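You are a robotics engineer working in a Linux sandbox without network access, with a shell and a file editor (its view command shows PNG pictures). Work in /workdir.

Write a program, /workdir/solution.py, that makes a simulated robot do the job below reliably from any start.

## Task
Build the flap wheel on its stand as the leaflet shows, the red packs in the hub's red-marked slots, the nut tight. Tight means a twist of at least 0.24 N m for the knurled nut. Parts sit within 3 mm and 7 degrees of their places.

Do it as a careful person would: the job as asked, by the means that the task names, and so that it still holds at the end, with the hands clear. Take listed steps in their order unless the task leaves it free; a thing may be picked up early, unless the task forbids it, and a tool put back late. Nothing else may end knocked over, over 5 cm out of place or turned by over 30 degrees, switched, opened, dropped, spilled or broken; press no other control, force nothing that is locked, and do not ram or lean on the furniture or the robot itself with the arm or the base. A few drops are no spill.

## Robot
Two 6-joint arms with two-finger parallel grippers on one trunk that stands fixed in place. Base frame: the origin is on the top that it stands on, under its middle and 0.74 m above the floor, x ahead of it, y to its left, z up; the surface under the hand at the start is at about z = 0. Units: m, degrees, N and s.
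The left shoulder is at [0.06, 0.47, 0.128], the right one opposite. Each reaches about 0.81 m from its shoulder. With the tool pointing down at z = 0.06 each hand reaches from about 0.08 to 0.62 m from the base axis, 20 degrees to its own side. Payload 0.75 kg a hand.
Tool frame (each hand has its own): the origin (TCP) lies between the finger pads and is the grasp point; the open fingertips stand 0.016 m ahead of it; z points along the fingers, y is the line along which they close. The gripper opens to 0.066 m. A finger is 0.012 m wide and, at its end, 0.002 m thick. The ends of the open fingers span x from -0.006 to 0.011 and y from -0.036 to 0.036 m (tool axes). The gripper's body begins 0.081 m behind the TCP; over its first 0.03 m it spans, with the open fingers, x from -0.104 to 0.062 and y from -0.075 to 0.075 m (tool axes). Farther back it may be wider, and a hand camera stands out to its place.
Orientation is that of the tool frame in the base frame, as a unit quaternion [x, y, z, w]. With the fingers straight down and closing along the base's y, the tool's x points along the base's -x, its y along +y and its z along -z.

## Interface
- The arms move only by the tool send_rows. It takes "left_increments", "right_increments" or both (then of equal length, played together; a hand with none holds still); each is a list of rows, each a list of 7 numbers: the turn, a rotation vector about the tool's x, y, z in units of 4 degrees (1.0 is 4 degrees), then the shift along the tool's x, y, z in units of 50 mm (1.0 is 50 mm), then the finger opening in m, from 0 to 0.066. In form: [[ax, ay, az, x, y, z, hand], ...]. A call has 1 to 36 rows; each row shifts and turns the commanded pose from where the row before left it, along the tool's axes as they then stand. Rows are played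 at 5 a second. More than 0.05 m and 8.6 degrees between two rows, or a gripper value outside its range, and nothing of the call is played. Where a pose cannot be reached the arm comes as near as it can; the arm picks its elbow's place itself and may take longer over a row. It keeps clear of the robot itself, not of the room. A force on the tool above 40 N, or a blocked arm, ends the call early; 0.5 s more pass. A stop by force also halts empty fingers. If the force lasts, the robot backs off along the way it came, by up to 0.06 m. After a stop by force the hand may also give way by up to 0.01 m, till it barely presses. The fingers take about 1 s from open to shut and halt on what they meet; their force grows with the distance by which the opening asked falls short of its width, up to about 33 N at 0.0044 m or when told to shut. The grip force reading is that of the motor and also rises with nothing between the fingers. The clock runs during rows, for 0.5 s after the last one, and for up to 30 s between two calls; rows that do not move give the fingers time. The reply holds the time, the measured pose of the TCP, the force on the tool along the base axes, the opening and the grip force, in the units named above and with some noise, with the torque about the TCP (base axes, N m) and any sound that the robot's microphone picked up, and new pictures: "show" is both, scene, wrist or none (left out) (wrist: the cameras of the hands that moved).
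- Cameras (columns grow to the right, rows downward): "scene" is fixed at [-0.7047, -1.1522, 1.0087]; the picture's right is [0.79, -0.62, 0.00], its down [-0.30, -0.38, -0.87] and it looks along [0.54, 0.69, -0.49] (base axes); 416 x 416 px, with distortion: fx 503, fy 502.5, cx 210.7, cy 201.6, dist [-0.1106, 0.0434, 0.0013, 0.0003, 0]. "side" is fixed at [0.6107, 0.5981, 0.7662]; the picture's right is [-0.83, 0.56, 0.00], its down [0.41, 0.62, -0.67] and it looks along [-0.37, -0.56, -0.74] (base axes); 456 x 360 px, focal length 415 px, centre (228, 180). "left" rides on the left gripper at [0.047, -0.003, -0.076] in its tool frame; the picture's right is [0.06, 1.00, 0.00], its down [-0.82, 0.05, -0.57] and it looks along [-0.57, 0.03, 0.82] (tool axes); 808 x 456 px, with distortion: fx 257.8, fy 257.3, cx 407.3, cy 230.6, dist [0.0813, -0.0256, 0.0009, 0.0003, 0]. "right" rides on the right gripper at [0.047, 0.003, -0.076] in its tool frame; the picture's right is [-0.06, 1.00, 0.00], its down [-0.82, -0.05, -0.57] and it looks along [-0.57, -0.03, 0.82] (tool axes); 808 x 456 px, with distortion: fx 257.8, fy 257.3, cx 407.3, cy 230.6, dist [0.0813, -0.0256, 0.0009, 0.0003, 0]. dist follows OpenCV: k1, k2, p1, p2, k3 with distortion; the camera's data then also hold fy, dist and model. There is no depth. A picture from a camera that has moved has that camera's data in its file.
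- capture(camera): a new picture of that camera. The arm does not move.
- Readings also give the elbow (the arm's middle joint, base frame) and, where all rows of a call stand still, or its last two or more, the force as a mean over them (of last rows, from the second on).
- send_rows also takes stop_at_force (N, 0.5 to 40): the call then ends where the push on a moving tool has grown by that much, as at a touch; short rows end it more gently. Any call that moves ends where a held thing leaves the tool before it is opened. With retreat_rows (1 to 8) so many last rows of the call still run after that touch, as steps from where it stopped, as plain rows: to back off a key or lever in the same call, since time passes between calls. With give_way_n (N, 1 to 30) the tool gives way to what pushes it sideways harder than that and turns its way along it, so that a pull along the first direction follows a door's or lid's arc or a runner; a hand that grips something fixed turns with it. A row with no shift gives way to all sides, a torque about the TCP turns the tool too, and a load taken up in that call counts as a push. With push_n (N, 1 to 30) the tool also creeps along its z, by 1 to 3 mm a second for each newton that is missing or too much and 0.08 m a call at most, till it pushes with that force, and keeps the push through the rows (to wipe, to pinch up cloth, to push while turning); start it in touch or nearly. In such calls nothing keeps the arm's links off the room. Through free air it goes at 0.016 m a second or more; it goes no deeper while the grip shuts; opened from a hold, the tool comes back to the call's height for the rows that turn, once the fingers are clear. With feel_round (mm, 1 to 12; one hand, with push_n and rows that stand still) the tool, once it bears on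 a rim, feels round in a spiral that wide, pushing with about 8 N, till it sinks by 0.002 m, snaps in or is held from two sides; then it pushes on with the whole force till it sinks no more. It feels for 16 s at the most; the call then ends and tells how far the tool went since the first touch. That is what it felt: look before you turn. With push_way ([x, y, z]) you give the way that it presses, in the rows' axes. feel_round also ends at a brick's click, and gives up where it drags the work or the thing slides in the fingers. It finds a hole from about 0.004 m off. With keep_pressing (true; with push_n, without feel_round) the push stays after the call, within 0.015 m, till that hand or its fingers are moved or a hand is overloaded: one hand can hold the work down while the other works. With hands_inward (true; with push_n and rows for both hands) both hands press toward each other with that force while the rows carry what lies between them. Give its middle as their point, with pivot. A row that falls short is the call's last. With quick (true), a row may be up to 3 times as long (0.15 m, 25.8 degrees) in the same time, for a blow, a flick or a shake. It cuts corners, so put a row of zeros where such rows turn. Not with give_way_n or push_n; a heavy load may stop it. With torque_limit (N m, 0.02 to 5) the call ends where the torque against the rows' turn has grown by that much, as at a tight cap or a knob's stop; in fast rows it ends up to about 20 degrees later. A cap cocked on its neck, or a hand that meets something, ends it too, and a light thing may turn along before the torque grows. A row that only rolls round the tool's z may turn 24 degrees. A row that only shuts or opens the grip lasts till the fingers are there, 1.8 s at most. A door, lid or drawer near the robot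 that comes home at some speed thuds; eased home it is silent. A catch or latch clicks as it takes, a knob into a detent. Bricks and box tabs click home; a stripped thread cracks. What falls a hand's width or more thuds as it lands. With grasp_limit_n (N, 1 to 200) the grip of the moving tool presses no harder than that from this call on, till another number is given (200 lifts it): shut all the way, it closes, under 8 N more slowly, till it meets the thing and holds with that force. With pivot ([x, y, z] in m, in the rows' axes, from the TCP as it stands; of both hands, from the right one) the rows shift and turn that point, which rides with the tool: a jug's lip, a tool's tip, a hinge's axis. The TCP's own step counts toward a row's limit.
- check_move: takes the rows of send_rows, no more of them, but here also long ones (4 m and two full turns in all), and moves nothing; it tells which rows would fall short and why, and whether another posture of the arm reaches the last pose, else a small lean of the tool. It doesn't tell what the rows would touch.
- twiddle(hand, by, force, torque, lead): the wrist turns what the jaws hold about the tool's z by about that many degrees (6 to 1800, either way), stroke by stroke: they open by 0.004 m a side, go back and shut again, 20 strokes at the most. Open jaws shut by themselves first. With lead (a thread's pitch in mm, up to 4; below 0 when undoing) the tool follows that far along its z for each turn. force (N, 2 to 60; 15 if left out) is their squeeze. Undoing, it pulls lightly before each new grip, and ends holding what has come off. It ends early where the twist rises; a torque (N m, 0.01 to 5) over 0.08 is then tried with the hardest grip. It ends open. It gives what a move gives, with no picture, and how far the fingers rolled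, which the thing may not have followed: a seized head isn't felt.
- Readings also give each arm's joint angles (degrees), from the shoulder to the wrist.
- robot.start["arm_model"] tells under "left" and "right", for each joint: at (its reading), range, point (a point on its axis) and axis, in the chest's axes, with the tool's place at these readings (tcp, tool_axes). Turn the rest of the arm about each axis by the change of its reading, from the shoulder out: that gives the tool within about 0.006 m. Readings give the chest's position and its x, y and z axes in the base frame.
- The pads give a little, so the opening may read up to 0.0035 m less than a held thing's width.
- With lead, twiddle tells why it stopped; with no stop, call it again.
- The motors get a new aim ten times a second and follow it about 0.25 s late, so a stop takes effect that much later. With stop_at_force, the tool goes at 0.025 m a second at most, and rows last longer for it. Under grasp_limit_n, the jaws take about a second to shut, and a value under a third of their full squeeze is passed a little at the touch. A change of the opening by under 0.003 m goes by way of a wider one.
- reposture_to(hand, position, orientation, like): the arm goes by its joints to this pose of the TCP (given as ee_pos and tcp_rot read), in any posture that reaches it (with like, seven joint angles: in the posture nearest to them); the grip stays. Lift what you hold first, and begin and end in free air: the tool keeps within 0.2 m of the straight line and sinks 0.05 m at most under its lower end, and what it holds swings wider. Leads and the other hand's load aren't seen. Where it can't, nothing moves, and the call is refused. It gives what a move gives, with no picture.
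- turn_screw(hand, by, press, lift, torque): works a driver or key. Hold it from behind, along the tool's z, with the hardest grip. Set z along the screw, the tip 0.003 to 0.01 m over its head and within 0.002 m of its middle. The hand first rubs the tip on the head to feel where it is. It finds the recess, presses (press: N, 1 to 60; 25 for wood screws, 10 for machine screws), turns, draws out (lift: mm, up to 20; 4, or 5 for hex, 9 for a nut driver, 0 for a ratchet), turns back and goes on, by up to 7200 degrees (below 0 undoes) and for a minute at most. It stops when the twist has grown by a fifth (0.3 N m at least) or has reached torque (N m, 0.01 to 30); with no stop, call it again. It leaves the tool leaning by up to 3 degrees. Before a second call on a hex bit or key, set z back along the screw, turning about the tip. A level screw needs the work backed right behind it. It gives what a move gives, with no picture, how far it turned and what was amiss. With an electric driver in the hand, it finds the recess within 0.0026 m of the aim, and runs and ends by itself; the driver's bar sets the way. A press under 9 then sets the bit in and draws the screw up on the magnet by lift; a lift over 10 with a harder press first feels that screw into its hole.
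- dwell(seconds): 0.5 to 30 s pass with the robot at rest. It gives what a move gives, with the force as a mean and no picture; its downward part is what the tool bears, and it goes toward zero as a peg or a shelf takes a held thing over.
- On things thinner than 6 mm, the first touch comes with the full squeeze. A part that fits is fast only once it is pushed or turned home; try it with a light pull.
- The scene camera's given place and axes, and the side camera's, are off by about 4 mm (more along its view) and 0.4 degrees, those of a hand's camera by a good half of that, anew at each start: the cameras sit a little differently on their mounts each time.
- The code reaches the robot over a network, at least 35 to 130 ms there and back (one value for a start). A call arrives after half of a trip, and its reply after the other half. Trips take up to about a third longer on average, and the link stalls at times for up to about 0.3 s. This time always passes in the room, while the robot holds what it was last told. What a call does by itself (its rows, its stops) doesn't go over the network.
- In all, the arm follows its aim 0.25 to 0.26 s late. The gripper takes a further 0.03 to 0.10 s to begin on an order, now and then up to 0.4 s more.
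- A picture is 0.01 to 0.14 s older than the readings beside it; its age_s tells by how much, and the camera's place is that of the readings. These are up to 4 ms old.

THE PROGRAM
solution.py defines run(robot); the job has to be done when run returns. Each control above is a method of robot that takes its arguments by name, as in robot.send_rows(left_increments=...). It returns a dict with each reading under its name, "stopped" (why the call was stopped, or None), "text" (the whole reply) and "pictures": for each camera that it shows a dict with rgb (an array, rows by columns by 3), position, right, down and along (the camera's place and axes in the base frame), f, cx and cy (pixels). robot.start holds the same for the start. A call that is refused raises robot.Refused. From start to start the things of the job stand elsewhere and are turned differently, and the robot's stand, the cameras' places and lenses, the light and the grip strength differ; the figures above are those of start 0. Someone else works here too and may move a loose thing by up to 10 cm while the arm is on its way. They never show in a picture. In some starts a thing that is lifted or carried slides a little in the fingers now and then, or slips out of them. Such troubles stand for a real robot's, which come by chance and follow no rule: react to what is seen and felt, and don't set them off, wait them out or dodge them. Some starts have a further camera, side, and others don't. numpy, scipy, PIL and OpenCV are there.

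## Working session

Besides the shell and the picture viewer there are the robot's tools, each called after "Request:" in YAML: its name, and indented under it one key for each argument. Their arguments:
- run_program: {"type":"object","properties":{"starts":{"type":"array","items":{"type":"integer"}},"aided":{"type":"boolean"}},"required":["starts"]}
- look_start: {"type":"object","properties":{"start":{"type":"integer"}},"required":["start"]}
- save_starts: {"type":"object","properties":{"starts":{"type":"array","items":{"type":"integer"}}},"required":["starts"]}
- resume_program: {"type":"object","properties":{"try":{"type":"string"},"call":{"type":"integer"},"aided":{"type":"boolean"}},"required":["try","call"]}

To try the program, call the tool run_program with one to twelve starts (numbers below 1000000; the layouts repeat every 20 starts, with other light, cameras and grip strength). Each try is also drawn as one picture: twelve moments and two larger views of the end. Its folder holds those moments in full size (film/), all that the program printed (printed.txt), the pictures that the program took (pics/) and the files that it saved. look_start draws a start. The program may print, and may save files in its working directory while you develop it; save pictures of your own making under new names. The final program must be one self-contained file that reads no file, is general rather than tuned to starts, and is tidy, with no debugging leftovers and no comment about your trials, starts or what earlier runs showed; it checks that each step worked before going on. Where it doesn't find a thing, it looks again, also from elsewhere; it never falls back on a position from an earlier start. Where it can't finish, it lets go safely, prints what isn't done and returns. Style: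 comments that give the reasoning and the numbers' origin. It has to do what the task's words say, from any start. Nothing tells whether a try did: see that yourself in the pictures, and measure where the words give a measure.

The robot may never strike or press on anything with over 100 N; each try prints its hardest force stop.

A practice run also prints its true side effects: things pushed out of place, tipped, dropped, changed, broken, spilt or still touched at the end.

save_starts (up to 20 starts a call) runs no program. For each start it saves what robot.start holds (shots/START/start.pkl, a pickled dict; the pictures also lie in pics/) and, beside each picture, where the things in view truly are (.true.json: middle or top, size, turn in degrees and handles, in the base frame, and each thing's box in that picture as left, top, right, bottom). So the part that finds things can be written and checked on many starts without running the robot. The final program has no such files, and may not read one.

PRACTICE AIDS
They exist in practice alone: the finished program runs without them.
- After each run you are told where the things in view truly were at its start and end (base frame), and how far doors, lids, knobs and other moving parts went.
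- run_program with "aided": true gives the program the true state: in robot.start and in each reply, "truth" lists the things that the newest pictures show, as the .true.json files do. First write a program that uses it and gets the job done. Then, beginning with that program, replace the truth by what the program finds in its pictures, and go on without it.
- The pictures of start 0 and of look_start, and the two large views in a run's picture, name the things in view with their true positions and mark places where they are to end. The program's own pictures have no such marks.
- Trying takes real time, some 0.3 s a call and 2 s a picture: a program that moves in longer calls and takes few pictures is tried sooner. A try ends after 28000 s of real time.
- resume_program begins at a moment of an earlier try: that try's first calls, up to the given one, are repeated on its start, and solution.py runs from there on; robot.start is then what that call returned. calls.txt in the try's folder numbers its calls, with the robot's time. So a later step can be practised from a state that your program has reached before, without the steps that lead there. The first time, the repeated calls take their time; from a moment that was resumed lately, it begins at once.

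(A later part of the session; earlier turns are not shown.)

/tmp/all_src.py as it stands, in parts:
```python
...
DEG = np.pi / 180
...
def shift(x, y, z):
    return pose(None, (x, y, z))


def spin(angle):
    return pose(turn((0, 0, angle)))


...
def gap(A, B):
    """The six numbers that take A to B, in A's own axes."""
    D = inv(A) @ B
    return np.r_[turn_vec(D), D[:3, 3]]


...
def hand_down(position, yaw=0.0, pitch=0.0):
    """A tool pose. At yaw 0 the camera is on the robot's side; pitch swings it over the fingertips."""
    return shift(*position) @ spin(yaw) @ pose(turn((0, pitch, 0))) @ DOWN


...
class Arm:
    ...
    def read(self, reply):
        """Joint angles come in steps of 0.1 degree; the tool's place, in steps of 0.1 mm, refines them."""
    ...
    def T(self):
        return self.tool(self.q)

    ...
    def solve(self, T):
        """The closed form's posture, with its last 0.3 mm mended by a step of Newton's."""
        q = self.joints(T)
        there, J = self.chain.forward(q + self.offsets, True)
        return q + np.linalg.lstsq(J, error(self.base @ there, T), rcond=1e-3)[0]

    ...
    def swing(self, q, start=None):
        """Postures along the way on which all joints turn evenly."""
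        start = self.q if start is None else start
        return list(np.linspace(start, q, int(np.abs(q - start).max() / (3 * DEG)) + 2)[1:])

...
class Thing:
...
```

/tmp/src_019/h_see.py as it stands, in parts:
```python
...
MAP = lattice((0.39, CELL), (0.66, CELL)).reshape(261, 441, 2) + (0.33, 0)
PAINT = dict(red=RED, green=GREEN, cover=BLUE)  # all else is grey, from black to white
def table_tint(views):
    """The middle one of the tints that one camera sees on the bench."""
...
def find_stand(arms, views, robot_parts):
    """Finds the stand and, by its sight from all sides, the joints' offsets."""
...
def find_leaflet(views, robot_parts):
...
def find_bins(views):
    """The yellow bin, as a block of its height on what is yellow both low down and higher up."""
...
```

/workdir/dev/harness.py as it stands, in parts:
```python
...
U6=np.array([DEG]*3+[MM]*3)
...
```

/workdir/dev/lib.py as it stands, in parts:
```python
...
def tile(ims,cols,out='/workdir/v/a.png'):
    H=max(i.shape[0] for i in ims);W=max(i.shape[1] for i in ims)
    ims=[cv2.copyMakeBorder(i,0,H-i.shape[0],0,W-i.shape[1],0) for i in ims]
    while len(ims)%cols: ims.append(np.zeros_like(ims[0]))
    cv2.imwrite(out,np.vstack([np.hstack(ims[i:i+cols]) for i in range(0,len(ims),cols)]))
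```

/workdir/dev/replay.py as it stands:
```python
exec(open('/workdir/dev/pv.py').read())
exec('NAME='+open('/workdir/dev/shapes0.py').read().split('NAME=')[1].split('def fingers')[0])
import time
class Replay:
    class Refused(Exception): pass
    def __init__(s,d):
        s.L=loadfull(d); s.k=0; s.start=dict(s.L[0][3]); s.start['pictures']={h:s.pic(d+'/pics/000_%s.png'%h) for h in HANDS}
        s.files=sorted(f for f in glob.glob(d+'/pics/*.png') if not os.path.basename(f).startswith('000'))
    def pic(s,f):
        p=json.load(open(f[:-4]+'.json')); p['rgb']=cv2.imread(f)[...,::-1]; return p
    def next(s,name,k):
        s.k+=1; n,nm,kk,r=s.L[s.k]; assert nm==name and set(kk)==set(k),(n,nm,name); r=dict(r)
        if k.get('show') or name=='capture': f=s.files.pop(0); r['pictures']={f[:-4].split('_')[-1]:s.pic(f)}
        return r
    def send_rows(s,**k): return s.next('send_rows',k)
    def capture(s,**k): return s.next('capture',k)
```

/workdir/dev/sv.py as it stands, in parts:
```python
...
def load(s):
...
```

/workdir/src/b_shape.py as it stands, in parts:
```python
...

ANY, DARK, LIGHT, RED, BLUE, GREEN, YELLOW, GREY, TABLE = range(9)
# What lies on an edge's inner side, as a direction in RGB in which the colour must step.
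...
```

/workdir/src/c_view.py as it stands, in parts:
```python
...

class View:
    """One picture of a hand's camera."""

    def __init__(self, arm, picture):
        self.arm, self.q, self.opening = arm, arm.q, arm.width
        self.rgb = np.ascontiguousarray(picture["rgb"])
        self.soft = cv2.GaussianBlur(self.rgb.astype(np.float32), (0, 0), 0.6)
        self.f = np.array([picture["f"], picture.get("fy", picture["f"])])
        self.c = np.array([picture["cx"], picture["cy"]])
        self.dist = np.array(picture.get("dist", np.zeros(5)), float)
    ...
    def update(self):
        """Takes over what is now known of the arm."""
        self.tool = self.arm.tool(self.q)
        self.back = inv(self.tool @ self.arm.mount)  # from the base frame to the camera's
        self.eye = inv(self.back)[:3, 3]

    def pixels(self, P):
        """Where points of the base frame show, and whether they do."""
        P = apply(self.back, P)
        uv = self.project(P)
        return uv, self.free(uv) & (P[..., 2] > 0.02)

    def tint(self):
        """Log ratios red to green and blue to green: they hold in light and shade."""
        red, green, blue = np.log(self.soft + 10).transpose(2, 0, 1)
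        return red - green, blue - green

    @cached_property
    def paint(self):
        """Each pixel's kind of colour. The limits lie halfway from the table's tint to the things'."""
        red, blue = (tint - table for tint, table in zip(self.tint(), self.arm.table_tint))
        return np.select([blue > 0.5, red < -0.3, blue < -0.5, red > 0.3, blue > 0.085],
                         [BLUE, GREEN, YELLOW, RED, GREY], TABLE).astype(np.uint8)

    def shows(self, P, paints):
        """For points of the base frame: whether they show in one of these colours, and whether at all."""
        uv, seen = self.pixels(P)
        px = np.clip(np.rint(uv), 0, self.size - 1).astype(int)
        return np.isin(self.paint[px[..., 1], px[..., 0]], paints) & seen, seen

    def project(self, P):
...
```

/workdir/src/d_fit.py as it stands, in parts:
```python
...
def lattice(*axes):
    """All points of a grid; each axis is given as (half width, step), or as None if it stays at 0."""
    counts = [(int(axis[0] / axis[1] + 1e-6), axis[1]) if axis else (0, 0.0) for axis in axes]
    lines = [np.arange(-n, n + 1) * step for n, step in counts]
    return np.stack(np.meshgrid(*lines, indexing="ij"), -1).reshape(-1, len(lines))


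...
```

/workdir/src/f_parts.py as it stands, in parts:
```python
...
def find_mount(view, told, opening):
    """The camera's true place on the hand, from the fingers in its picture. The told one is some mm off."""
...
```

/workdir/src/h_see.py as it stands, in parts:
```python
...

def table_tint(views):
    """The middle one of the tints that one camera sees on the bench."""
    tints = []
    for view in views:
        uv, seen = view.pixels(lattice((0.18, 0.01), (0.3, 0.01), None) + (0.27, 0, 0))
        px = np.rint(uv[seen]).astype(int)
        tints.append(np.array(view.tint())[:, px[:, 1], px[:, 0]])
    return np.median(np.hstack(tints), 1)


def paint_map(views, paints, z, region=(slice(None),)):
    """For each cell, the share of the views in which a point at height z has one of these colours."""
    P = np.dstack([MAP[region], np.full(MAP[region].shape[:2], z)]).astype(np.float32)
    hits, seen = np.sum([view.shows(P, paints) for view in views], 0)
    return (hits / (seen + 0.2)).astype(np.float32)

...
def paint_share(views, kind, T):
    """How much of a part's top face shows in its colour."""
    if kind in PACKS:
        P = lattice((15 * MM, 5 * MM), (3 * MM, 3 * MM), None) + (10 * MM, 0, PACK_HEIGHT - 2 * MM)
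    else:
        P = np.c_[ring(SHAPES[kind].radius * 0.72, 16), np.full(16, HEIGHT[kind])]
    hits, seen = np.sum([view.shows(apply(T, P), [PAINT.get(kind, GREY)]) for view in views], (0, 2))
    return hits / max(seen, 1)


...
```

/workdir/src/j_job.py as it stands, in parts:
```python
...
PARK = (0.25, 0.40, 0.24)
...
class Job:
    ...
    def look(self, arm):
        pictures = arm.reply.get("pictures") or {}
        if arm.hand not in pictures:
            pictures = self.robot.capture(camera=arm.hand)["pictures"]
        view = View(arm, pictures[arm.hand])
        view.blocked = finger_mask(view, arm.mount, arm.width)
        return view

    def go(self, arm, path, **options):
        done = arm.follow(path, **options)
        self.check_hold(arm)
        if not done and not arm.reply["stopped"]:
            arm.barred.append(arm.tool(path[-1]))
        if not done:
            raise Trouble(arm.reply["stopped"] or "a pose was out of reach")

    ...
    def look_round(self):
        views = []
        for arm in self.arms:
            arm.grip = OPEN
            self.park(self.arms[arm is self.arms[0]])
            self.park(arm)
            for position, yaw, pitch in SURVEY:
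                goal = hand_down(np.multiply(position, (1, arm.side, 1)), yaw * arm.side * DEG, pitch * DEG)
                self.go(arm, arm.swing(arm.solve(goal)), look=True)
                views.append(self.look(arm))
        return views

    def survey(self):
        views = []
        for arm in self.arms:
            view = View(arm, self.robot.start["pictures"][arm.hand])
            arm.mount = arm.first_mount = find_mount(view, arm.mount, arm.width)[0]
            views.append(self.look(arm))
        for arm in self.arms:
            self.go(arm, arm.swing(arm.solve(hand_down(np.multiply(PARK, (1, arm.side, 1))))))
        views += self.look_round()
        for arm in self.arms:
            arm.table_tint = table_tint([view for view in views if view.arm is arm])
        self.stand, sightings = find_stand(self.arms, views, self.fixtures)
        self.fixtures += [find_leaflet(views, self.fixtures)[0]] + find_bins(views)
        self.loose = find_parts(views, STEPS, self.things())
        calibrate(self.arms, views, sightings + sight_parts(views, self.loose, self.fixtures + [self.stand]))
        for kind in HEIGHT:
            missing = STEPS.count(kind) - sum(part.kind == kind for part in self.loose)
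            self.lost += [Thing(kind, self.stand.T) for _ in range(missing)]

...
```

Request:
run_program:
  starts: [68,25,26,47,22,32,35,36,37,38]

```text
start 68: the program ran to its end; ended at 69 s after 22 calls; force stops 0; side effects: none; picture: runs/025_start68/film.png
truly, at the start (base frame, m): steel flange middle [0.296, 0.15, 0.004], turned 13.0 degrees; slotted hub middle [0.377, -0.359, 0.018], turned 147.0 degrees; red flap pack middle [0.431, 0.272, 0.018], turned 25.0 degrees; green flap pack middle [0.4, -0.015, 0.018], turned -126.0 degrees; red flap pack middle [0.168, 0.05, 0.018], turned -151.0 degrees; green flap pack middle [0.162, -0.089, 0.018], turned 171.0 degrees; red flap pack middle [0.378, 0.091, 0.018], turned -22.0 degrees; green flap pack middle [0.34, -0.178, 0.018], turned 117.0 degrees; red flap pack middle [0.396, 0.165, 0.018], turned -66.0 degrees; green flap pack middle [0.144, -0.173, 0.018], turned 67.0 degrees; blue cover plate middle [0.148, 0.224, 0.004], turned 170.0 degrees; black spacer middle [0.174, 0.156, 0.004], turned -39.0 degrees; knurled nut middle [0.148, -0.009, 0.009], turned 24.0 degrees; leaflet middle [0.582, -0.061, 0.133], turned -96.0 degrees
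truly, at the end (base frame, m): steel flange middle [0.296, 0.15, 0.004], turned 13.0 degrees; slotted hub middle [0.377, -0.359, 0.018], turned 147.0 degrees; red flap pack middle [0.431, 0.272, 0.018], turned 25.0 degrees; green flap pack middle [0.4, -0.015, 0.018], turned -126.0 degrees; red flap pack middle [0.168, 0.05, 0.018], turned -151.0 degrees; green flap pack middle [0.162, -0.089, 0.018], turned 171.0 degrees; red flap pack middle [0.378, 0.091, 0.018], turned -22.0 degrees; green flap pack middle [0.34, -0.178, 0.018], turned 117.0 degrees; red flap pack middle [0.396, 0.165, 0.018], turned -66.0 degrees; green flap pack middle [0.144, -0.173, 0.018], turned 67.0 degrees; blue cover plate middle [0.148, 0.224, 0.004], turned 170.0 degrees; black spacer middle [0.174, 0.156, 0.004], turned -39.0 degrees; knurled nut middle [0.148, -0.009, 0.009], turned 24.0 degrees; wire brush middle [0.61, 0.47, 0.02], turned -82.0 degrees; parts bin middle [0.58, -0.57, 0.063], turned -90.0 degrees

start 25: the program ran to its end; ended at 70 s after 22 calls; force stops 0; side effects: none; picture: runs/025_start25/film.png
truly, at the start (base frame, m): steel flange middle [0.128, 0.285, 0.004], turned 64.0 degrees; slotted hub middle [0.132, -0.32, 0.018], turned 137.0 degrees; red flap pack middle [0.17, 0.123, 0.018], turned -129.0 degrees; green flap pack middle [0.209, -0.33, 0.018], turned -105.0 degrees; red flap pack middle [0.3, 0.18, 0.018], turned 124.0 degrees; green flap pack middle [0.076, -0.109, 0.018], turned 32.0 degrees; red flap pack middle [0.403, 0.125, 0.018], turned 99.0 degrees; green flap pack middle [0.214, -0.207, 0.018], turned -174.0 degrees; red flap pack middle [0.342, 0.057, 0.018], turned -32.0 degrees; green flap pack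 middle [0.403, -0.236, 0.018], turned -89.0 degrees; blue cover plate middle [0.118, -0.028, 0.004], turned 84.0 degrees; black spacer middle [0.155, -0.115, 0.004], turned 86.0 degrees; knurled nut middle [0.343, -0.184, 0.009], turned 159.0 degrees; leaflet middle [0.561, -0.027, 0.133], turned -92.0 degrees
truly, at the end (base frame, m): steel flange middle [0.128, 0.285, 0.004], turned 64.0 degrees; slotted hub middle [0.132, -0.32, 0.018], turned 137.0 degrees; red flap pack middle [0.17, 0.123, 0.018], turned -129.0 degrees; green flap pack middle [0.209, -0.33, 0.018], turned -105.0 degrees; red flap pack middle [0.3, 0.18, 0.018], turned 124.0 degrees; green flap pack middle [0.076, -0.109, 0.018], turned 32.0 degrees; red flap pack middle [0.403, 0.125, 0.018], turned 99.0 degrees; green flap pack middle [0.214, -0.207, 0.018], turned -174.0 degrees; red flap pack middle [0.342, 0.057, 0.018], turned -32.0 degrees; green flap pack middle [0.403, -0.236, 0.018], turned -89.0 degrees; blue cover plate middle [0.118, -0.028, 0.004], turned 84.0 degrees; black spacer middle [0.155, -0.115, 0.004], turned 86.0 degrees; knurled nut middle [0.343, -0.184, 0.009], turned 159.0 degrees; wire brush middle [0.56, 0.42, 0.02], turned -82.0 degrees; parts bin middle [0.53, -0.62, 0.063], turned -90.0 degrees

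start 26: the program ran to its end; ended at 70 s after 22 calls; force stops 0; side effects: none; picture: runs/025_start26/film.png
truly, at the start (base frame, m): steel flange middle [0.138, 0.094, 0.004], turned 114.0 degrees; slotted hub middle [0.056, -0.111, 0.018], turned 85.0 degrees; red flap pack middle [0.119, 0.25, 0.018], turned -20.0 degrees; green flap pack middle [0.282, 0.204, 0.018], turned 172.0 degrees; red flap pack middle [0.224, 0.212, 0.018], turned 95.0 degrees; green flap pack middle [0.113, -0.013, 0.018], turned -3.0 degrees; red flap pack middle [0.39, 0.265, 0.018], turned -99.0 degrees; green flap pack middle [0.347, -0.035, 0.018], turned -130.0 degrees; red flap pack middle [0.357, 0.081, 0.018], turned 76.0 degrees; green flap pack middle [0.286, -0.118, 0.018], turned 18.0 degrees; blue cover plate middle [0.288, 0.362, 0.004], turned -20.0 degrees; black spacer middle [0.236, -0.067, 0.004], turned 17.0 degrees; knurled nut middle [0.092, -0.211, 0.009], turned 156.0 degrees; leaflet middle [0.552, 0.092, 0.133], turned -87.0 degrees
truly, at the end (base frame, m): steel flange middle [0.138, 0.094, 0.004], turned 114.0 degrees; slotted hub middle [0.056, -0.111, 0.018], turned 85.0 degrees; red flap pack middle [0.119, 0.25, 0.018], turned -20.0 degrees; green flap pack middle [0.282, 0.204, 0.018], turned 172.0 degrees; red flap pack middle [0.224, 0.212, 0.018], turned 95.0 degrees; green flap pack middle [0.113, -0.013, 0.018], turned -3.0 degrees; red flap pack middle [0.39, 0.265, 0.018], turned -99.0 degrees; green flap pack middle [0.347, -0.035, 0.018], turned -130.0 degrees; red flap pack middle [0.357, 0.081, 0.018], turned 76.0 degrees; green flap pack middle [0.286, -0.118, 0.018], turned 18.0 degrees; blue cover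 plate middle [0.288, 0.362, 0.004], turned -20.0 degrees; black spacer middle [0.236, -0.067, 0.004], turned 17.0 degrees; knurled nut middle [0.092, -0.211, 0.009], turned 156.0 degrees; parts bin middle [0.53, -0.47, 0.063], turned -90.0 degrees; wire brush middle [0.56, 0.57, 0.02], turned -82.0 degrees

start 47: the program ran to its end; ended at 69 s after 22 calls; force stops 0; side effects: none; picture: runs/025_start47/film.png
truly, at the start (base frame, m): steel flange middle [0.165, 0.265, 0.004], turned -111.0 degrees; slotted hub middle [0.025, -0.145, 0.018], turned 5.0 degrees; red flap pack middle [0.179, 0.15, 0.018], turned 159.0 degrees; green flap pack middle [0.184, 0.045, 0.018], turned 154.0 degrees; red flap pack middle [0.313, 0.074, 0.018], turned 4.0 degrees; green flap pack middle [0.218, -0.351, 0.018], turned 79.0 degrees; red flap pack middle [0.425, -0.081, 0.018], turned 16.0 degrees; green flap pack middle [0.372, -0.016, 0.018], turned -34.0 degrees; red flap pack middle [0.386, 0.18, 0.018], turned -39.0 degrees; green flap pack middle [0.316, -0.279, 0.018], turned -66.0 degrees; blue cover plate middle [0.286, 0.228, 0.004], turned -114.0 degrees; black spacer middle [0.234, -0.141, 0.004], turned -174.0 degrees; knurled nut middle [0.338, -0.171, 0.009], turned 143.0 degrees; leaflet middle [0.6, 0.03, 0.133], turned -90.0 degrees
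truly, at the end (base frame, m): steel flange middle [0.165, 0.265, 0.004], turned -111.0 degrees; slotted hub middle [0.025, -0.145, 0.018], turned 5.0 degrees; red flap pack middle [0.179, 0.15, 0.018], turned 159.0 degrees; green flap pack middle [0.184, 0.045, 0.018], turned 154.0 degrees; red flap pack middle [0.313, 0.074, 0.018], turned 4.0 degrees; green flap pack middle [0.218, -0.351, 0.018], turned 79.0 degrees; red flap pack middle [0.425, -0.081, 0.018], turned 16.0 degrees; green flap pack middle [0.372, -0.016, 0.018], turned -34.0 degrees; red flap pack middle [0.386, 0.18, 0.018], turned -39.0 degrees; green flap pack middle [0.316, -0.279, 0.018], turned -66.0 degrees; blue cover plate middle [0.286, 0.228, 0.004], turned -114.0 degrees; black spacer middle [0.234, -0.141, 0.004], turned -174.0 degrees; knurled nut middle [0.338, -0.171, 0.009], turned 143.0 degrees; parts bin middle [0.58, -0.57, 0.063], turned -90.0 degrees; wire brush middle [0.61, 0.47, 0.02], turned -82.0 degrees

start 22: the program ran to its end; ended at 70 s after 22 calls; force stops 0; side effects: none; picture: runs/025_start22/film.png
truly, at the start (base frame, m): steel flange middle [0.146, 0.107, 0.004], turned -58.0 degrees; slotted hub middle [0.332, -0.354, 0.018], turned -63.0 degrees; red flap pack middle [0.101, -0.054, 0.018], turned 13.0 degrees; green flap pack middle [0.148, -0.125, 0.018], turned 89.0 degrees; red flap pack middle [0.128, 0.223, 0.018], turned -145.0 degrees; green flap pack middle [0.343, -0.155, 0.018], turned 155.0 degrees; red flap pack middle [0.391, 0.067, 0.018], turned -120.0 degrees; green flap pack middle [0.452, 0.054, 0.018], turned -93.0 degrees; red flap pack middle [0.405, 0.157, 0.018], turned -29.0 degrees; green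 flap pack middle [0.373, -0.091, 0.018], turned 174.0 degrees; blue cover plate middle [0.301, 0.339, 0.004], turned -6.0 degrees; black spacer middle [0.462, -0.006, 0.004], turned -89.0 degrees; knurled nut middle [0.219, -0.037, 0.009], turned 47.0 degrees; leaflet middle [0.607, -0.054, 0.133], turned -90.0 degrees
truly, at the end (base frame, m): steel flange middle [0.146, 0.107, 0.004], turned -58.0 degrees; slotted hub middle [0.332, -0.354, 0.018], turned -63.0 degrees; red flap pack middle [0.101, -0.054, 0.018], turned 13.0 degrees; green flap pack middle [0.148, -0.125, 0.018], turned 89.0 degrees; red flap pack middle [0.128, 0.223, 0.018], turned -145.0 degrees; green flap pack middle [0.343, -0.155, 0.018], turned 155.0 degrees; red flap pack middle [0.391, 0.067, 0.018], turned -120.0 degrees; green flap pack middle [0.452, 0.054, 0.018], turned -93.0 degrees; red flap pack middle [0.405, 0.157, 0.018], turned -29.0 degrees; green flap pack middle [0.373, -0.091, 0.018], turned 174.0 degrees; blue cover plate middle [0.301, 0.339, 0.004], turned -6.0 degrees; black spacer middle [0.462, -0.006, 0.004], turned -89.0 degrees; knurled nut middle [0.219, -0.037, 0.009], turned 47.0 degrees; wire brush middle [0.61, 0.47, 0.02], turned -82.0 degrees; parts bin middle [0.58, -0.57, 0.063], turned -90.0 degrees

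start 32: the program ran to its end; ended at 69 s after 22 calls; force stops 0; side effects: none; picture: runs/025_start32/film.png
truly, at the start (base frame, m): steel flange middle [0.384, -0.065, 0.004], turned -134.0 degrees; slotted hub middle [0.423, -0.368, 0.018], turned -164.0 degrees; red flap pack middle [0.177, 0.238, 0.018], turned -14.0 degrees; green flap pack middle [0.179, 0.061, 0.018], turned 46.0 degrees; red flap pack middle [0.367, 0.257, 0.018], turned 175.0 degrees; green flap pack middle [0.323, -0.201, 0.018], turned 122.0 degrees; red flap pack middle [0.302, 0.121, 0.018], turned 115.0 degrees; green flap pack middle [0.179, -0.01, 0.018], turned -80.0 degrees; red flap pack middle [0.313, 0.323, 0.018], turned 115.0 degrees; green flap pack middle [0.151, -0.203, 0.018], turned -5.0 degrees; blue cover plate middle [0.409, 0.157, 0.004], turned -104.0 degrees; black spacer middle [0.402, 0.059, 0.004], turned 94.0 degrees; knurled nut middle [0.02, -0.187, 0.009], turned -124.0 degrees; leaflet middle [0.573, -0.043, 0.133], turned -87.0 degrees
truly, at the end (base frame, m): steel flange middle [0.384, -0.065, 0.004], turned -134.0 degrees; slotted hub middle [0.423, -0.368, 0.018], turned -164.0 degrees; red flap pack middle [0.177, 0.238, 0.018], turned -14.0 degrees; green flap pack middle [0.179, 0.061, 0.018], turned 46.0 degrees; red flap pack middle [0.367, 0.257, 0.018], turned 175.0 degrees; green flap pack middle [0.323, -0.201, 0.018], turned 122.0 degrees; red flap pack middle [0.302, 0.121, 0.018], turned 115.0 degrees; green flap pack middle [0.179, -0.01, 0.018], turned -80.0 degrees; red flap pack middle [0.313, 0.323, 0.018], turned 115.0 degrees; green flap pack middle [0.151, -0.203, 0.018], turned -5.0 degrees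; blue cover plate middle [0.409, 0.157, 0.004], turned -104.0 degrees; black spacer middle [0.402, 0.059, 0.004], turned 94.0 degrees; knurled nut middle [0.02, -0.187, 0.009], turned -124.0 degrees; parts bin middle [0.58, -0.57, 0.063], turned -90.0 degrees; wire brush middle [0.61, 0.47, 0.02], turned -82.0 degrees

start 35: the program ran to its end; ended at 69 s after 22 calls; force stops 0; side effects: none; picture: runs/025_start35/film.png
truly, at the start (base frame, m): steel flange middle [0.222, 0.247, 0.004], turned -33.0 degrees; slotted hub middle [0.337, -0.372, 0.018], turned -60.0 degrees; red flap pack middle [0.209, 0.121, 0.018], turned 115.0 degrees; green flap pack middle [0.056, -0.231, 0.018], turned 88.0 degrees; red flap pack middle [0.359, 0.352, 0.018], turned -159.0 degrees; green flap pack middle [0.216, -0.195, 0.018], turned -117.0 degrees; red flap pack middle [0.359, 0.244, 0.018], turned -91.0 degrees; green flap pack middle [0.319, 0.031, 0.018], turned 115.0 degrees; red flap pack middle [0.018, 0.228, 0.018], turned -179.0 degrees; green flap pack middle [0.116, -0.061, 0.018], turned -5.0 degrees; blue cover plate middle [0.038, 0.123, 0.004], turned 120.0 degrees; black spacer middle [0.301, -0.056, 0.004], turned 115.0 degrees; knurled nut middle [0.158, -0.125, 0.009], turned -73.0 degrees; leaflet middle [0.495, -0.087, 0.133], turned -89.0 degrees; wire brush middle [0.51, 0.47, 0.02], turned -82.0 degrees
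truly, at the end (base frame, m): steel flange middle [0.222, 0.247, 0.004], turned -33.0 degrees; slotted hub middle [0.337, -0.372, 0.018], turned -60.0 degrees; red flap pack middle [0.209, 0.121, 0.018], turned 115.0 degrees; green flap pack middle [0.056, -0.231, 0.018], turned 88.0 degrees; red flap pack middle [0.359, 0.352, 0.018], turned -159.0 degrees; green flap pack middle [0.216, -0.195, 0.018], turned -117.0 degrees; red flap pack middle [0.359, 0.244, 0.018], turned -91.0 degrees; green flap pack middle [0.319, 0.031, 0.018], turned 115.0 degrees; red flap pack middle [0.018, 0.228, 0.018], turned -179.0 degrees; green flap pack middle [0.116, -0.061, 0.018], turned -5.0 degrees; blue cover plate middle [0.038, 0.123, 0.004], turned 120.0 degrees; black spacer middle [0.301, -0.056, 0.004], turned 115.0 degrees; knurled nut middle [0.158, -0.125, 0.009], turned -73.0 degrees; wire brush middle [0.51, 0.47, 0.02], turned -82.0 degrees; parts bin middle [0.48, -0.57, 0.063], turned -90.0 degrees; leaflet middle [0.495, -0.087, 0.133], turned -89.0 degrees

start 36: the program ran to its end; ended at 66 s after 22 calls; force stops 0; side effects: none; picture: runs/025_start36/film.png
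truly, at the start (base frame, m): steel flange middle [0.208, 0.311, 0.004], turned 62.0 degrees; slotted hub middle [0.297, -0.294, 0.018], turned 117.0 degrees; red flap pack middle [0.212, -0.111, 0.018], turned 30.0 degrees; green flap pack middle [0.399, 0.036, 0.018], turned -139.0 degrees; red flap pack middle [0.048, 0.198, 0.018], turned -58.0 degrees; green flap pack middle [0.158, -0.313, 0.018], turned -100.0 degrees; red flap pack middle [0.297, 0.167, 0.018], turned 82.0 degrees; green flap pack middle [0.089, -0.213, 0.018], turned 25.0 degrees; red flap pack middle [0.116, 0.063, 0.018], turned -49.0 degrees; green flap pack middle [0.119, -0.143, 0.018], turned -2.0 degrees; blue cover plate middle [0.288, -0.122, 0.004], turned 91.0 degrees; black spacer middle [0.348, -0.053, 0.004], turned 170.0 degrees; knurled nut middle [0.17, 0.138, 0.009], turned -57.0 degrees; parts bin middle [0.53, -0.52, 0.063], turned -90.0 degrees
truly, at the end (base frame, m): steel flange middle [0.208, 0.311, 0.004], turned 62.0 degrees; slotted hub middle [0.297, -0.294, 0.018], turned 117.0 degrees; red flap pack middle [0.212, -0.111, 0.018], turned 30.0 degrees; green flap pack middle [0.399, 0.036, 0.018], turned -139.0 degrees; red flap pack middle [0.048, 0.198, 0.018], turned -58.0 degrees; green flap pack middle [0.158, -0.313, 0.018], turned -100.0 degrees; red flap pack middle [0.297, 0.167, 0.018], turned 82.0 degrees; green flap pack middle [0.089, -0.213, 0.018], turned 25.0 degrees; red flap pack middle [0.116, 0.063, 0.018], turned -49.0 degrees; green flap pack middle [0.119, -0.143, 0.018], turned -2.0 degrees; blue cover plate middle [0.288, -0.122, 0.004], turned 91.0 degrees; black spacer middle [0.348, -0.053, 0.004], turned 170.0 degrees; knurled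 nut middle [0.17, 0.138, 0.009], turned -57.0 degrees; parts bin middle [0.53, -0.52, 0.063], turned -90.0 degrees; wire brush middle [0.56, 0.52, 0.02], turned -82.0 degrees

start 37: the program ran to its end; ended at 67 s after 22 calls; force stops 0; side effects: none; picture: runs/025_start37/film.png
truly, at the start (base frame, m): steel flange middle [0.23, 0.242, 0.004], turned -98.0 degrees; slotted hub middle [0.159, -0.049, 0.018], turned 109.0 degrees; red flap pack middle [0.055, 0.189, 0.018], turned 136.0 degrees; green flap pack middle [0.073, 0.057, 0.018], turned -103.0 degrees; red flap pack middle [0.302, 0.311, 0.018], turned 124.0 degrees; green flap pack middle [0.346, -0.05, 0.018], turned -133.0 degrees; red flap pack middle [0.102, 0.323, 0.018], turned -53.0 degrees; green flap pack middle [0.322, 0.053, 0.018], turned 51.0 degrees; red flap pack middle [0.159, 0.226, 0.018], turned 97.0 degrees; green flap pack middle [0.19, -0.184, 0.018], turned 102.0 degrees; blue cover plate middle [0.32, 0.179, 0.004], turned 107.0 degrees; black spacer middle [0.314, -0.124, 0.004], turned -29.0 degrees; knurled nut middle [0.132, 0.102, 0.009], turned -29.0 degrees; parts bin middle [0.53, -0.52, 0.063], turned -90.0 degrees
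truly, at the end (base frame, m): steel flange middle [0.23, 0.242, 0.004], turned -98.0 degrees; slotted hub middle [0.159, -0.049, 0.018], turned 109.0 degrees; red flap pack middle [0.055, 0.189, 0.018], turned 136.0 degrees; green flap pack middle [0.073, 0.057, 0.018], turned -103.0 degrees; red flap pack middle [0.302, 0.311, 0.018], turned 124.0 degrees; green flap pack middle [0.346, -0.05, 0.018], turned -133.0 degrees; red flap pack middle [0.102, 0.323, 0.018], turned -53.0 degrees; green flap pack middle [0.322, 0.053, 0.018], turned 51.0 degrees; red flap pack middle [0.159, 0.226, 0.018], turned 97.0 degrees; green flap pack middle [0.19, -0.184, 0.018], turned 102.0 degrees; blue cover plate middle [0.32, 0.179, 0.004], turned 107.0 degrees; black spacer middle [0.314, -0.124, 0.004], turned -29.0 degrees; knurled nut middle [0.132, 0.102, 0.009], turned -29.0 degrees; parts bin middle [0.53, -0.52, 0.063], turned -90.0 degrees; wire brush middle [0.56, 0.52, 0.02], turned -82.0 degrees

start 38: the program ran to its end; ended at 70 s after 22 calls; force stops 0; side effects: none; picture: runs/025_start38/film.png
truly, at the start (base frame, m): steel flange middle [0.252, 0.194, 0.004], turned -70.0 degrees; slotted hub middle [0.344, 0.099, 0.018], turned -55.0 degrees; red flap pack middle [0.109, 0.232, 0.018], turned -173.0 degrees; green flap pack middle [0.336, -0.124, 0.018], turned -2.0 degrees; red flap pack middle [0.352, 0.278, 0.018], turned -129.0 degrees; green flap pack middle [0.061, -0.184, 0.018], turned 76.0 degrees; red flap pack middle [0.342, 0.18, 0.018], turned 44.0 degrees; green flap pack middle [0.19, -0.127, 0.018], turned 128.0 degrees; red flap pack middle [0.205, 0.347, 0.018], turned 32.0 degrees; green flap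 pack middle [0.457, -0.237, 0.018], turned -15.0 degrees; blue cover plate middle [0.098, 0.109, 0.004], turned 18.0 degrees; black spacer middle [0.137, 0.189, 0.004], turned -103.0 degrees; knurled nut middle [0.262, -0.097, 0.009], turned 99.0 degrees; leaflet middle [0.525, 0.064, 0.133], turned -82.0 degrees
truly, at the end (base frame, m): steel flange middle [0.252, 0.194, 0.004], turned -70.0 degrees; slotted hub middle [0.344, 0.099, 0.018], turned -55.0 degrees; red flap pack middle [0.109, 0.232, 0.018], turned -173.0 degrees; green flap pack middle [0.336, -0.124, 0.018], turned -2.0 degrees; red flap pack middle [0.352, 0.278, 0.018], turned -129.0 degrees; green flap pack middle [0.061, -0.184, 0.018], turned 76.0 degrees; red flap pack middle [0.342, 0.18, 0.018], turned 44.0 degrees; green flap pack middle [0.19, -0.127, 0.018], turned 128.0 degrees; red flap pack middle [0.205, 0.347, 0.018], turned 32.0 degrees; green flap pack middle [0.457, -0.237, 0.018], turned -15.0 degrees; blue cover plate middle [0.098, 0.109, 0.004], turned 18.0 degrees; black spacer middle [0.137, 0.189, 0.004], turned -103.0 degrees; knurled nut middle [0.262, -0.097, 0.009], turned 99.0 degrees; parts bin middle [0.53, -0.52, 0.063], turned -90.0 degrees; wire brush middle [0.56, 0.52, 0.02], turned -82.0 degrees
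```

```bash
cd /workdir && cat > dev/ed.py <<'EOF'
def sub(p,a,b,n=1):
    p='/workdir/src/'+p; s=open(p).read(); assert s.count(a)==n,(p,a,s.count(a)); open(p,'w').write(s.replace(a,b))
EOF
python - <<'EOF'
exec(open('/workdir/dev/ed.py').read())
sub('b_shape.py','ANY, DARK, LIGHT, RED, BLUE, GREEN, YELLOW, GREY, TABLE = range(9)','ANY, DARK, LIGHT, RED, BLUE, GREEN, YELLOW, GREY, TABLE, GLARE = range(10)')
sub('c_view.py','''    def tint(self):
        """Log ratios red to green and blue to green: they hold in light and shade."""
        red, green, blue = np.log(self.soft + 10).transpose(2, 0, 1)
        return red - green, blue - green

''','')
sub('c_view.py','''class View:
''','''CLIPPED = 248  # a colour channel tells nothing from here up


def tint(colours):
    """Log ratios red to green and blue to green: they hold in light and shade."""
    logs = np.log(colours + 10)
    return logs[..., ::2] - logs[..., 1:2]


class View:
''')
sub('c_view.py','''        red, blue = (tint - table for tint, table in zip(self.tint(), self.arm.table_tint))
        return np.select([blue > 0.5, red < -0.3, blue < -0.5, red > 0.3, blue > 0.085],
                         [BLUE, GREEN, YELLOW, RED, GREY], TABLE).astype(np.uint8)
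''','''        red, blue = (tint(self.soft) - self.arm.table_tint).transpose(2, 0, 1)
        glare = self.arm.dazzled & (self.soft[..., 1] > CLIPPED)
        return np.select([blue > 0.5, red < -0.3, blue < -0.5, glare, red > 0.3, blue > 0.085],
                         [BLUE, GREEN, YELLOW, GLARE, RED, GREY], TABLE).astype(np.uint8)
''')
sub('c_view.py','''        return np.isin(self.paint[px[..., 1], px[..., 0]], paints) & seen, seen
''','''        there = self.paint[px[..., 1], px[..., 0]]
        if paint == GREY:  # in glare, grey cannot be told from the table
            seen &= there != GLARE
        return (there == paint) & seen, seen
''')
sub('c_view.py','''    def shows(self, P, paints):
        """For points of the base frame: whether they show in one of these colours, and whether at all."""''','''    def shows(self, P, paint):
        """For points of the base frame: whether they show in this colour, and whether at all."""''')
sub('h_see.py','''def table_tint(views):
    """The middle one of the tints that one camera sees on the bench."""
    tints = []
    for view in views:
        uv, seen = view.pixels(lattice((0.18, 0.01), (0.3, 0.01), None) + (0.27, 0, 0))
        px = np.rint(uv[seen]).astype(int)
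        tints.append(np.array(view.tint())[:, px[:, 1], px[:, 0]])
    return np.median(np.hstack(tints), 1)


def paint_map(views, paints, z, region=(slice(None),)):
    """For each cell, the share of the views in which a point at height z has one of these colours."""
    P = np.dstack([MAP[region], np.full(MAP[region].shape[:2], z)]).astype(np.float32)
    hits, seen = np.sum([view.shows(P, paints) for view in views], 0)
''','''def table_tint(views):
    """The bench's tint to one camera, and whether the bench is so bright to it that it may show as white."""
    bench = lattice((0.18, 0.01), (0.3, 0.01), None) + (0.27, 0, 0)
    colours = np.vstack([view.colours(uv[seen]) for view in views for uv, seen in [view.pixels(bench)] if seen.any()])
    green = np.median(colours[:, 1])
    return np.median(tint(colours[(colours.max(1) < CLIPPED) & (colours[:, 1] > 0.7 * green)]), 0), green > 225


def paint_map(views, paint, z):
    """For each cell, the share of the views in which a point at height z has this colour."""
    P = np.dstack([MAP, np.full(MAP.shape[:2], z)]).astype(np.float32)
    hits, seen = np.sum([view.shows(P, paint) for view in views], 0)
''')
s=open('/workdir/src/h_see.py').read()
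for k in ('GREY','TABLE','YELLOW'): s=s.replace('views, [%s]'%k,'views, %s'%k)
s=s.replace('[PAINT.get(kind, GREY)]','PAINT.get(kind, GREY)'); open('/workdir/src/h_see.py','w').write(s)
sub('j_job.py','arm.table_tint = table_tint','arm.table_tint, arm.dazzled = table_tint')
sub('j_job.py','''            views.append(self.look(arm))
        for arm in self.arms:
            self.go(arm, arm.swing(arm.solve(hand_down(np.multiply(PARK''','''            views.append(self.look(arm))
        for arm in self.arms:
            self.go(arm, arm.swing(arm.solve(hand_down(np.multiply(PARK''')
EOF
cat > dev/t23.py <<'EOF'
# survey up to the fixtures, cached per start
exec(open('/workdir/dev/replay.py').read())
def front(d):
    r=Replay(d); J=Job(r); views=[]
    for arm in J.arms:
        view = View(arm, r.start["pictures"][arm.hand]); arm.mount = arm.first_mount = find_mount(view, arm.mount, arm.width)[0]; views.append(J.look(arm))
    for arm in J.arms: J.go(arm, arm.swing(arm.solve(hand_down(np.multiply(PARK, (1, arm.side, 1))))))
    views+=J.look_round()
    for arm in J.arms: arm.table_tint,arm.dazzled=table_tint([v for v in views if v.arm is arm])
    return J,views
def leafof(s):
    for f in glob.glob(f'/workdir/shots/{s}/pics/*.true.json'):
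        for t in json.load(open(f))['things']:
            if t['name']=='leaflet': return shift(*t['centre'][:2],0)@spin((t['yaw']+90)*DEG)@shift(-.0965,0,0)
def cached(d):
    J,views=front(d); c=pickle.load(open(d+'/cache.pkl','rb'))
    for a,e in zip(J.arms,c['arms']): a.__dict__.update(e)
    for v in views: v.update()
    J.stand=Thing('stand',c['stand']); J.fixtures+=[Thing('leaflet',c['leaflet'])]+find_bins(views)
    return J,views
DIRS=sorted(glob.glob('/workdir/runs/02[45]_start*'))
if __name__=='__main__':
  for d in DIRS[int(sys.argv[1])::int(sys.argv[2])]:
    s=int(d.split('start')[1]); t=time.time(); J,views=front(d)
    J.stand,S=find_stand(J.arms,views,J.fixtures); t1=time.time()-t
    L,q=find_leaflet(views,J.fixtures); B=find_bins(views)
    print(s,[(a.table_tint,bool(a.dazzled)) for a in J.arms],'stand',J.stand.T[:2,3]*100,len(S),'leaf q%.2f'%q,gap(leafof(s),L.T)[2:5]/U6[2:5],'bins',[b.T[:2,3]*100 for b in B],'%.0f %.0f'%(t1,time.time()-t),flush=True)
    pickle.dump(dict(arms=[{k:getattr(a,k) for k in('errors','offsets','base','mount')} for a in J.arms],stand=J.stand.T,leaflet=L.T),open(d+'/cache.pkl','wb'))
EOF
export OMP_NUM_THREADS=1; (python dev/t23.py 0 2 > /tmp/o0 2>&1 & python dev/t23.py 1 2 > /tmp/o1 2>&1; wait); cat /tmp/o0 /tmp/o1 | sed 's/array//g;s/, dtype=float32//g'
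```

```text
14 [(([0.08, -0.22]), False), (([0.02, -0.14]), True)] stand [30.10 -1.35] 8 leaf q0.07 [46.35 93.22 -299.23] bins [([59.25, -57.75])] 4 6
39 [(([0.09, -0.20]), False), (([0.06, -0.19]), False)] stand [24.96 -6.01] 8 leaf q0.57 [0.66 9.09 -1.11] bins [([57.15, -60.15])] 5 6
Traceback (most recent call last):
  File "/workdir/dev/t23.py", line 27, in <module>
    print(s,[(a.table_tint,bool(a.dazzled)) for a in J.arms],'stand',J.stand.T[:2,3]*100,len(S),'leaf q%.2f'%q,gap(leafof(s),L.T)[2:5]/U6[2:5],'bins',[b.T[:2,3]*100 for b in B],'%.0f %.0f'%(t1,time.time()-t),flush=True)
                                                                                                               ~~~^^^^^^^^^^^^^^^
  File "/tmp/all_src.py", line 51, in gap
    D = inv(A) @ B
        ~~~^^^
  File "/tmp/all_src.py", line 25, in inv
    return pose(T[:3, :3].T, -T[:3, :3].T @ T[:3, 3])
                ~^^^^^^^^
TypeError: 'NoneType' object is not subscriptable
21 [(([0.11, -0.24]), False), (([0.08, -0.20]), False)] stand [29.55 9.42] 10 leaf q0.57 [0.60 4.81 6.64] bins [([59.55, -49.80])] 5 7
44 [(([0.11, -0.19]), False), (([0.19, -0.26]), False)] stand [23.76 -0.74] 7 leaf q0.50 [0.49 -3.43 4.70] bins [([56.70, -57.30])] 4 6
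60 [(([0.13, -0.21]), True), (([0.09, -0.20]), False)] stand [29.31 8.83] 11 leaf q0.56 [-0.08 3.04 -2.09] bins [([58.95, -51.15])] 6 7
83 [(([0.09, -0.22]), False), (([0.07, -0.20]), False)] stand [30.30 -1.23] 8 leaf q0.54 [0.33 12.09 -4.76] bins [([59.55, -57.90])] 4 6
93 [(([0.17, -0.24]), False), (([0.05, -0.19]), True)] stand [29.11 4.11] 8 leaf q0.64 [0.64 0.24 2.79] bins [([59.25, -54.90])] 4 6
25 [(([0.08, -0.22]), False), (([0.07, -0.20]), False)] stand [24.68 -5.81] 9 leaf q0.60 [1.21 5.92 5.71] bins [([57.30, -59.85])] 4 6
32 [(([0.07, -0.21]), False), (([0.10, -0.22]), False)] stand [29.11 -1.51] 8 leaf q0.59 [-0.92 -0.28 -8.05] bins [([58.50, -58.05])] 4 6
Traceback (most recent call last):
  File "/workdir/dev/t23.py", line 27, in <module>
    print(s,[(a.table_tint,bool(a.dazzled)) for a in J.arms],'stand',J.stand.T[:2,3]*100,len(S),'leaf q%.2f'%q,gap(leafof(s),L.T)[2:5]/U6[2:5],'bins',[b.T[:2,3]*100 for b in B],'%.0f %.0f'%(t1,time.time()-t),flush=True)
                                                                                                               ~~~^^^^^^^^^^^^^^^
  File "/tmp/all_src.py", line 51, in gap
    D = inv(A) @ B
        ~~~^^^
  File "/tmp/all_src.py", line 25, in inv
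    return pose(T[:3, :3].T, -T[:3, :3].T @ T[:3, 3])
                ~^^^^^^^^
TypeError: 'NoneType' object is not subscriptable
```

```bash
cd /workdir && cat > dev/t24.py <<'EOF'
__name__='x'
exec(open('/workdir/dev/t23.py').read())
PAL=np.array([(0,0,0),(0,0,0),(0,0,0),(0,0,255),(255,0,0),(0,200,0),(0,255,255),(128,128,128),(140,190,210),(255,255,255)],np.uint8)
for s,h in ((14,1),(60,0),(93,1),(21,0)):
    J,views=front('/workdir/runs/024_start%d'%s); V=[v for v in views if v.arm is J.arms[h]]
    bench = lattice((0.18, 0.005), (0.3, 0.005), None) + (0.27, 0, 0)
    C=np.vstack([v.colours(uv[seen]) for v in V for uv,seen in [v.pixels(bench)] if seen.any()])
    print(s,np.median(C,0))
    for lo in range(100,260,20):
        k=(C.max(1)>lo)&(C.max(1)<=lo+20)&(np.abs(tint(C)[:,0])<.25)
        if k.sum()>20: print('  ',lo,k.sum(),np.percentile(tint(C[k]),[20,50,80],axis=0).T.round(2).tolist())
    if s==14:
        ims=[]
        for v in (V[3],V[7],V[8],V[9]): ims+=[v.rgb[:300,:,::-1].copy(),PAL[v.paint][:300]]
        tile(ims,2)
EOF
python dev/t24.py
```

```text
14 [254.56 254.52 235.80]
   100 297 [[0.02, 0.05, 0.09], [-0.22, -0.1, -0.04]]
   120 494 [[0.01, 0.02, 0.07], [-0.16, -0.05, -0.04]]
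   140 898 [[0.02, 0.02, 0.04], [-0.09, -0.05, -0.04]]
   160 1011 [[0.02, 0.02, 0.04], [-0.07, -0.05, -0.04]]
   180 874 [[0.02, 0.03, 0.05], [-0.09, -0.05, -0.04]]
   200 495 [[0.02, 0.03, 0.1], [-0.23, -0.11, -0.05]]
   220 575 [[0.01, 0.04, 0.11], [-0.25, -0.16, -0.05]]
   240 37480 [[-0.0, 0.0, 0.0], [-0.13, -0.05, -0.0]]
60 [254.59 254.12 208.38]
   100 715 [[0.03, 0.04, 0.06], [-0.06, -0.02, -0.01]]
   120 1132 [[0.03, 0.04, 0.05], [-0.05, -0.02, -0.01]]
   140 1371 [[0.03, 0.04, 0.05], [-0.04, -0.02, -0.01]]
   160 827 [[0.03, 0.04, 0.1], [-0.15, -0.02, -0.01]]
   180 533 [[0.04, 0.1, 0.14], [-0.22, -0.16, -0.02]]
   200 672 [[0.07, 0.13, 0.14], [-0.23, -0.21, -0.12]]
   220 1177 [[0.11, 0.13, 0.13], [-0.23, -0.22, -0.17]]
   240 38603 [[-0.0, 0.0, 0.04], [-0.21, -0.17, -0.09]]
93 [251.79 239.39 196.09]
   100 1349 [[-0.04, -0.04, -0.02], [-0.02, 0.0, 0.01]]
   120 1238 [[-0.04, -0.03, -0.02], [-0.03, 0.0, 0.01]]
   140 622 [[-0.04, -0.02, 0.05], [-0.19, -0.05, 0.0]]
   160 540 [[-0.01, 0.04, 0.06], [-0.21, -0.18, -0.07]]
   180 1004 [[-0.02, 0.05, 0.06], [-0.2, -0.18, -0.07]]
   200 1799 [[0.02, 0.05, 0.06], [-0.2, -0.18, -0.13]]
   220 4607 [[0.05, 0.06, 0.06], [-0.2, -0.19, -0.18]]
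   240 32075 [[0.0, 0.03, 0.05], [-0.2, -0.19, -0.17]]
21 [195.67 174.24 134.35]
   100 937 [[0.01, 0.02, 0.1], [-0.24, -0.06, -0.04]]
   120 753 [[0.05, 0.11, 0.12], [-0.26, -0.23, -0.17]]
   140 1635 [[0.09, 0.12, 0.12], [-0.27, -0.25, -0.2]]
   160 4502 [[0.11, 0.11, 0.12], [-0.27, -0.26, -0.25]]
   180 13012 [[0.11, 0.11, 0.12], [-0.26, -0.25, -0.24]]
   200 16670 [[0.1, 0.11, 0.11], [-0.25, -0.24, -0.23]]
   220 3162 [[0.1, 0.11, 0.11], [-0.24, -0.23, -0.22]]
   240 98 [[0.0, 0.02, 0.03], [-0.11, -0.1, -0.02]]
```

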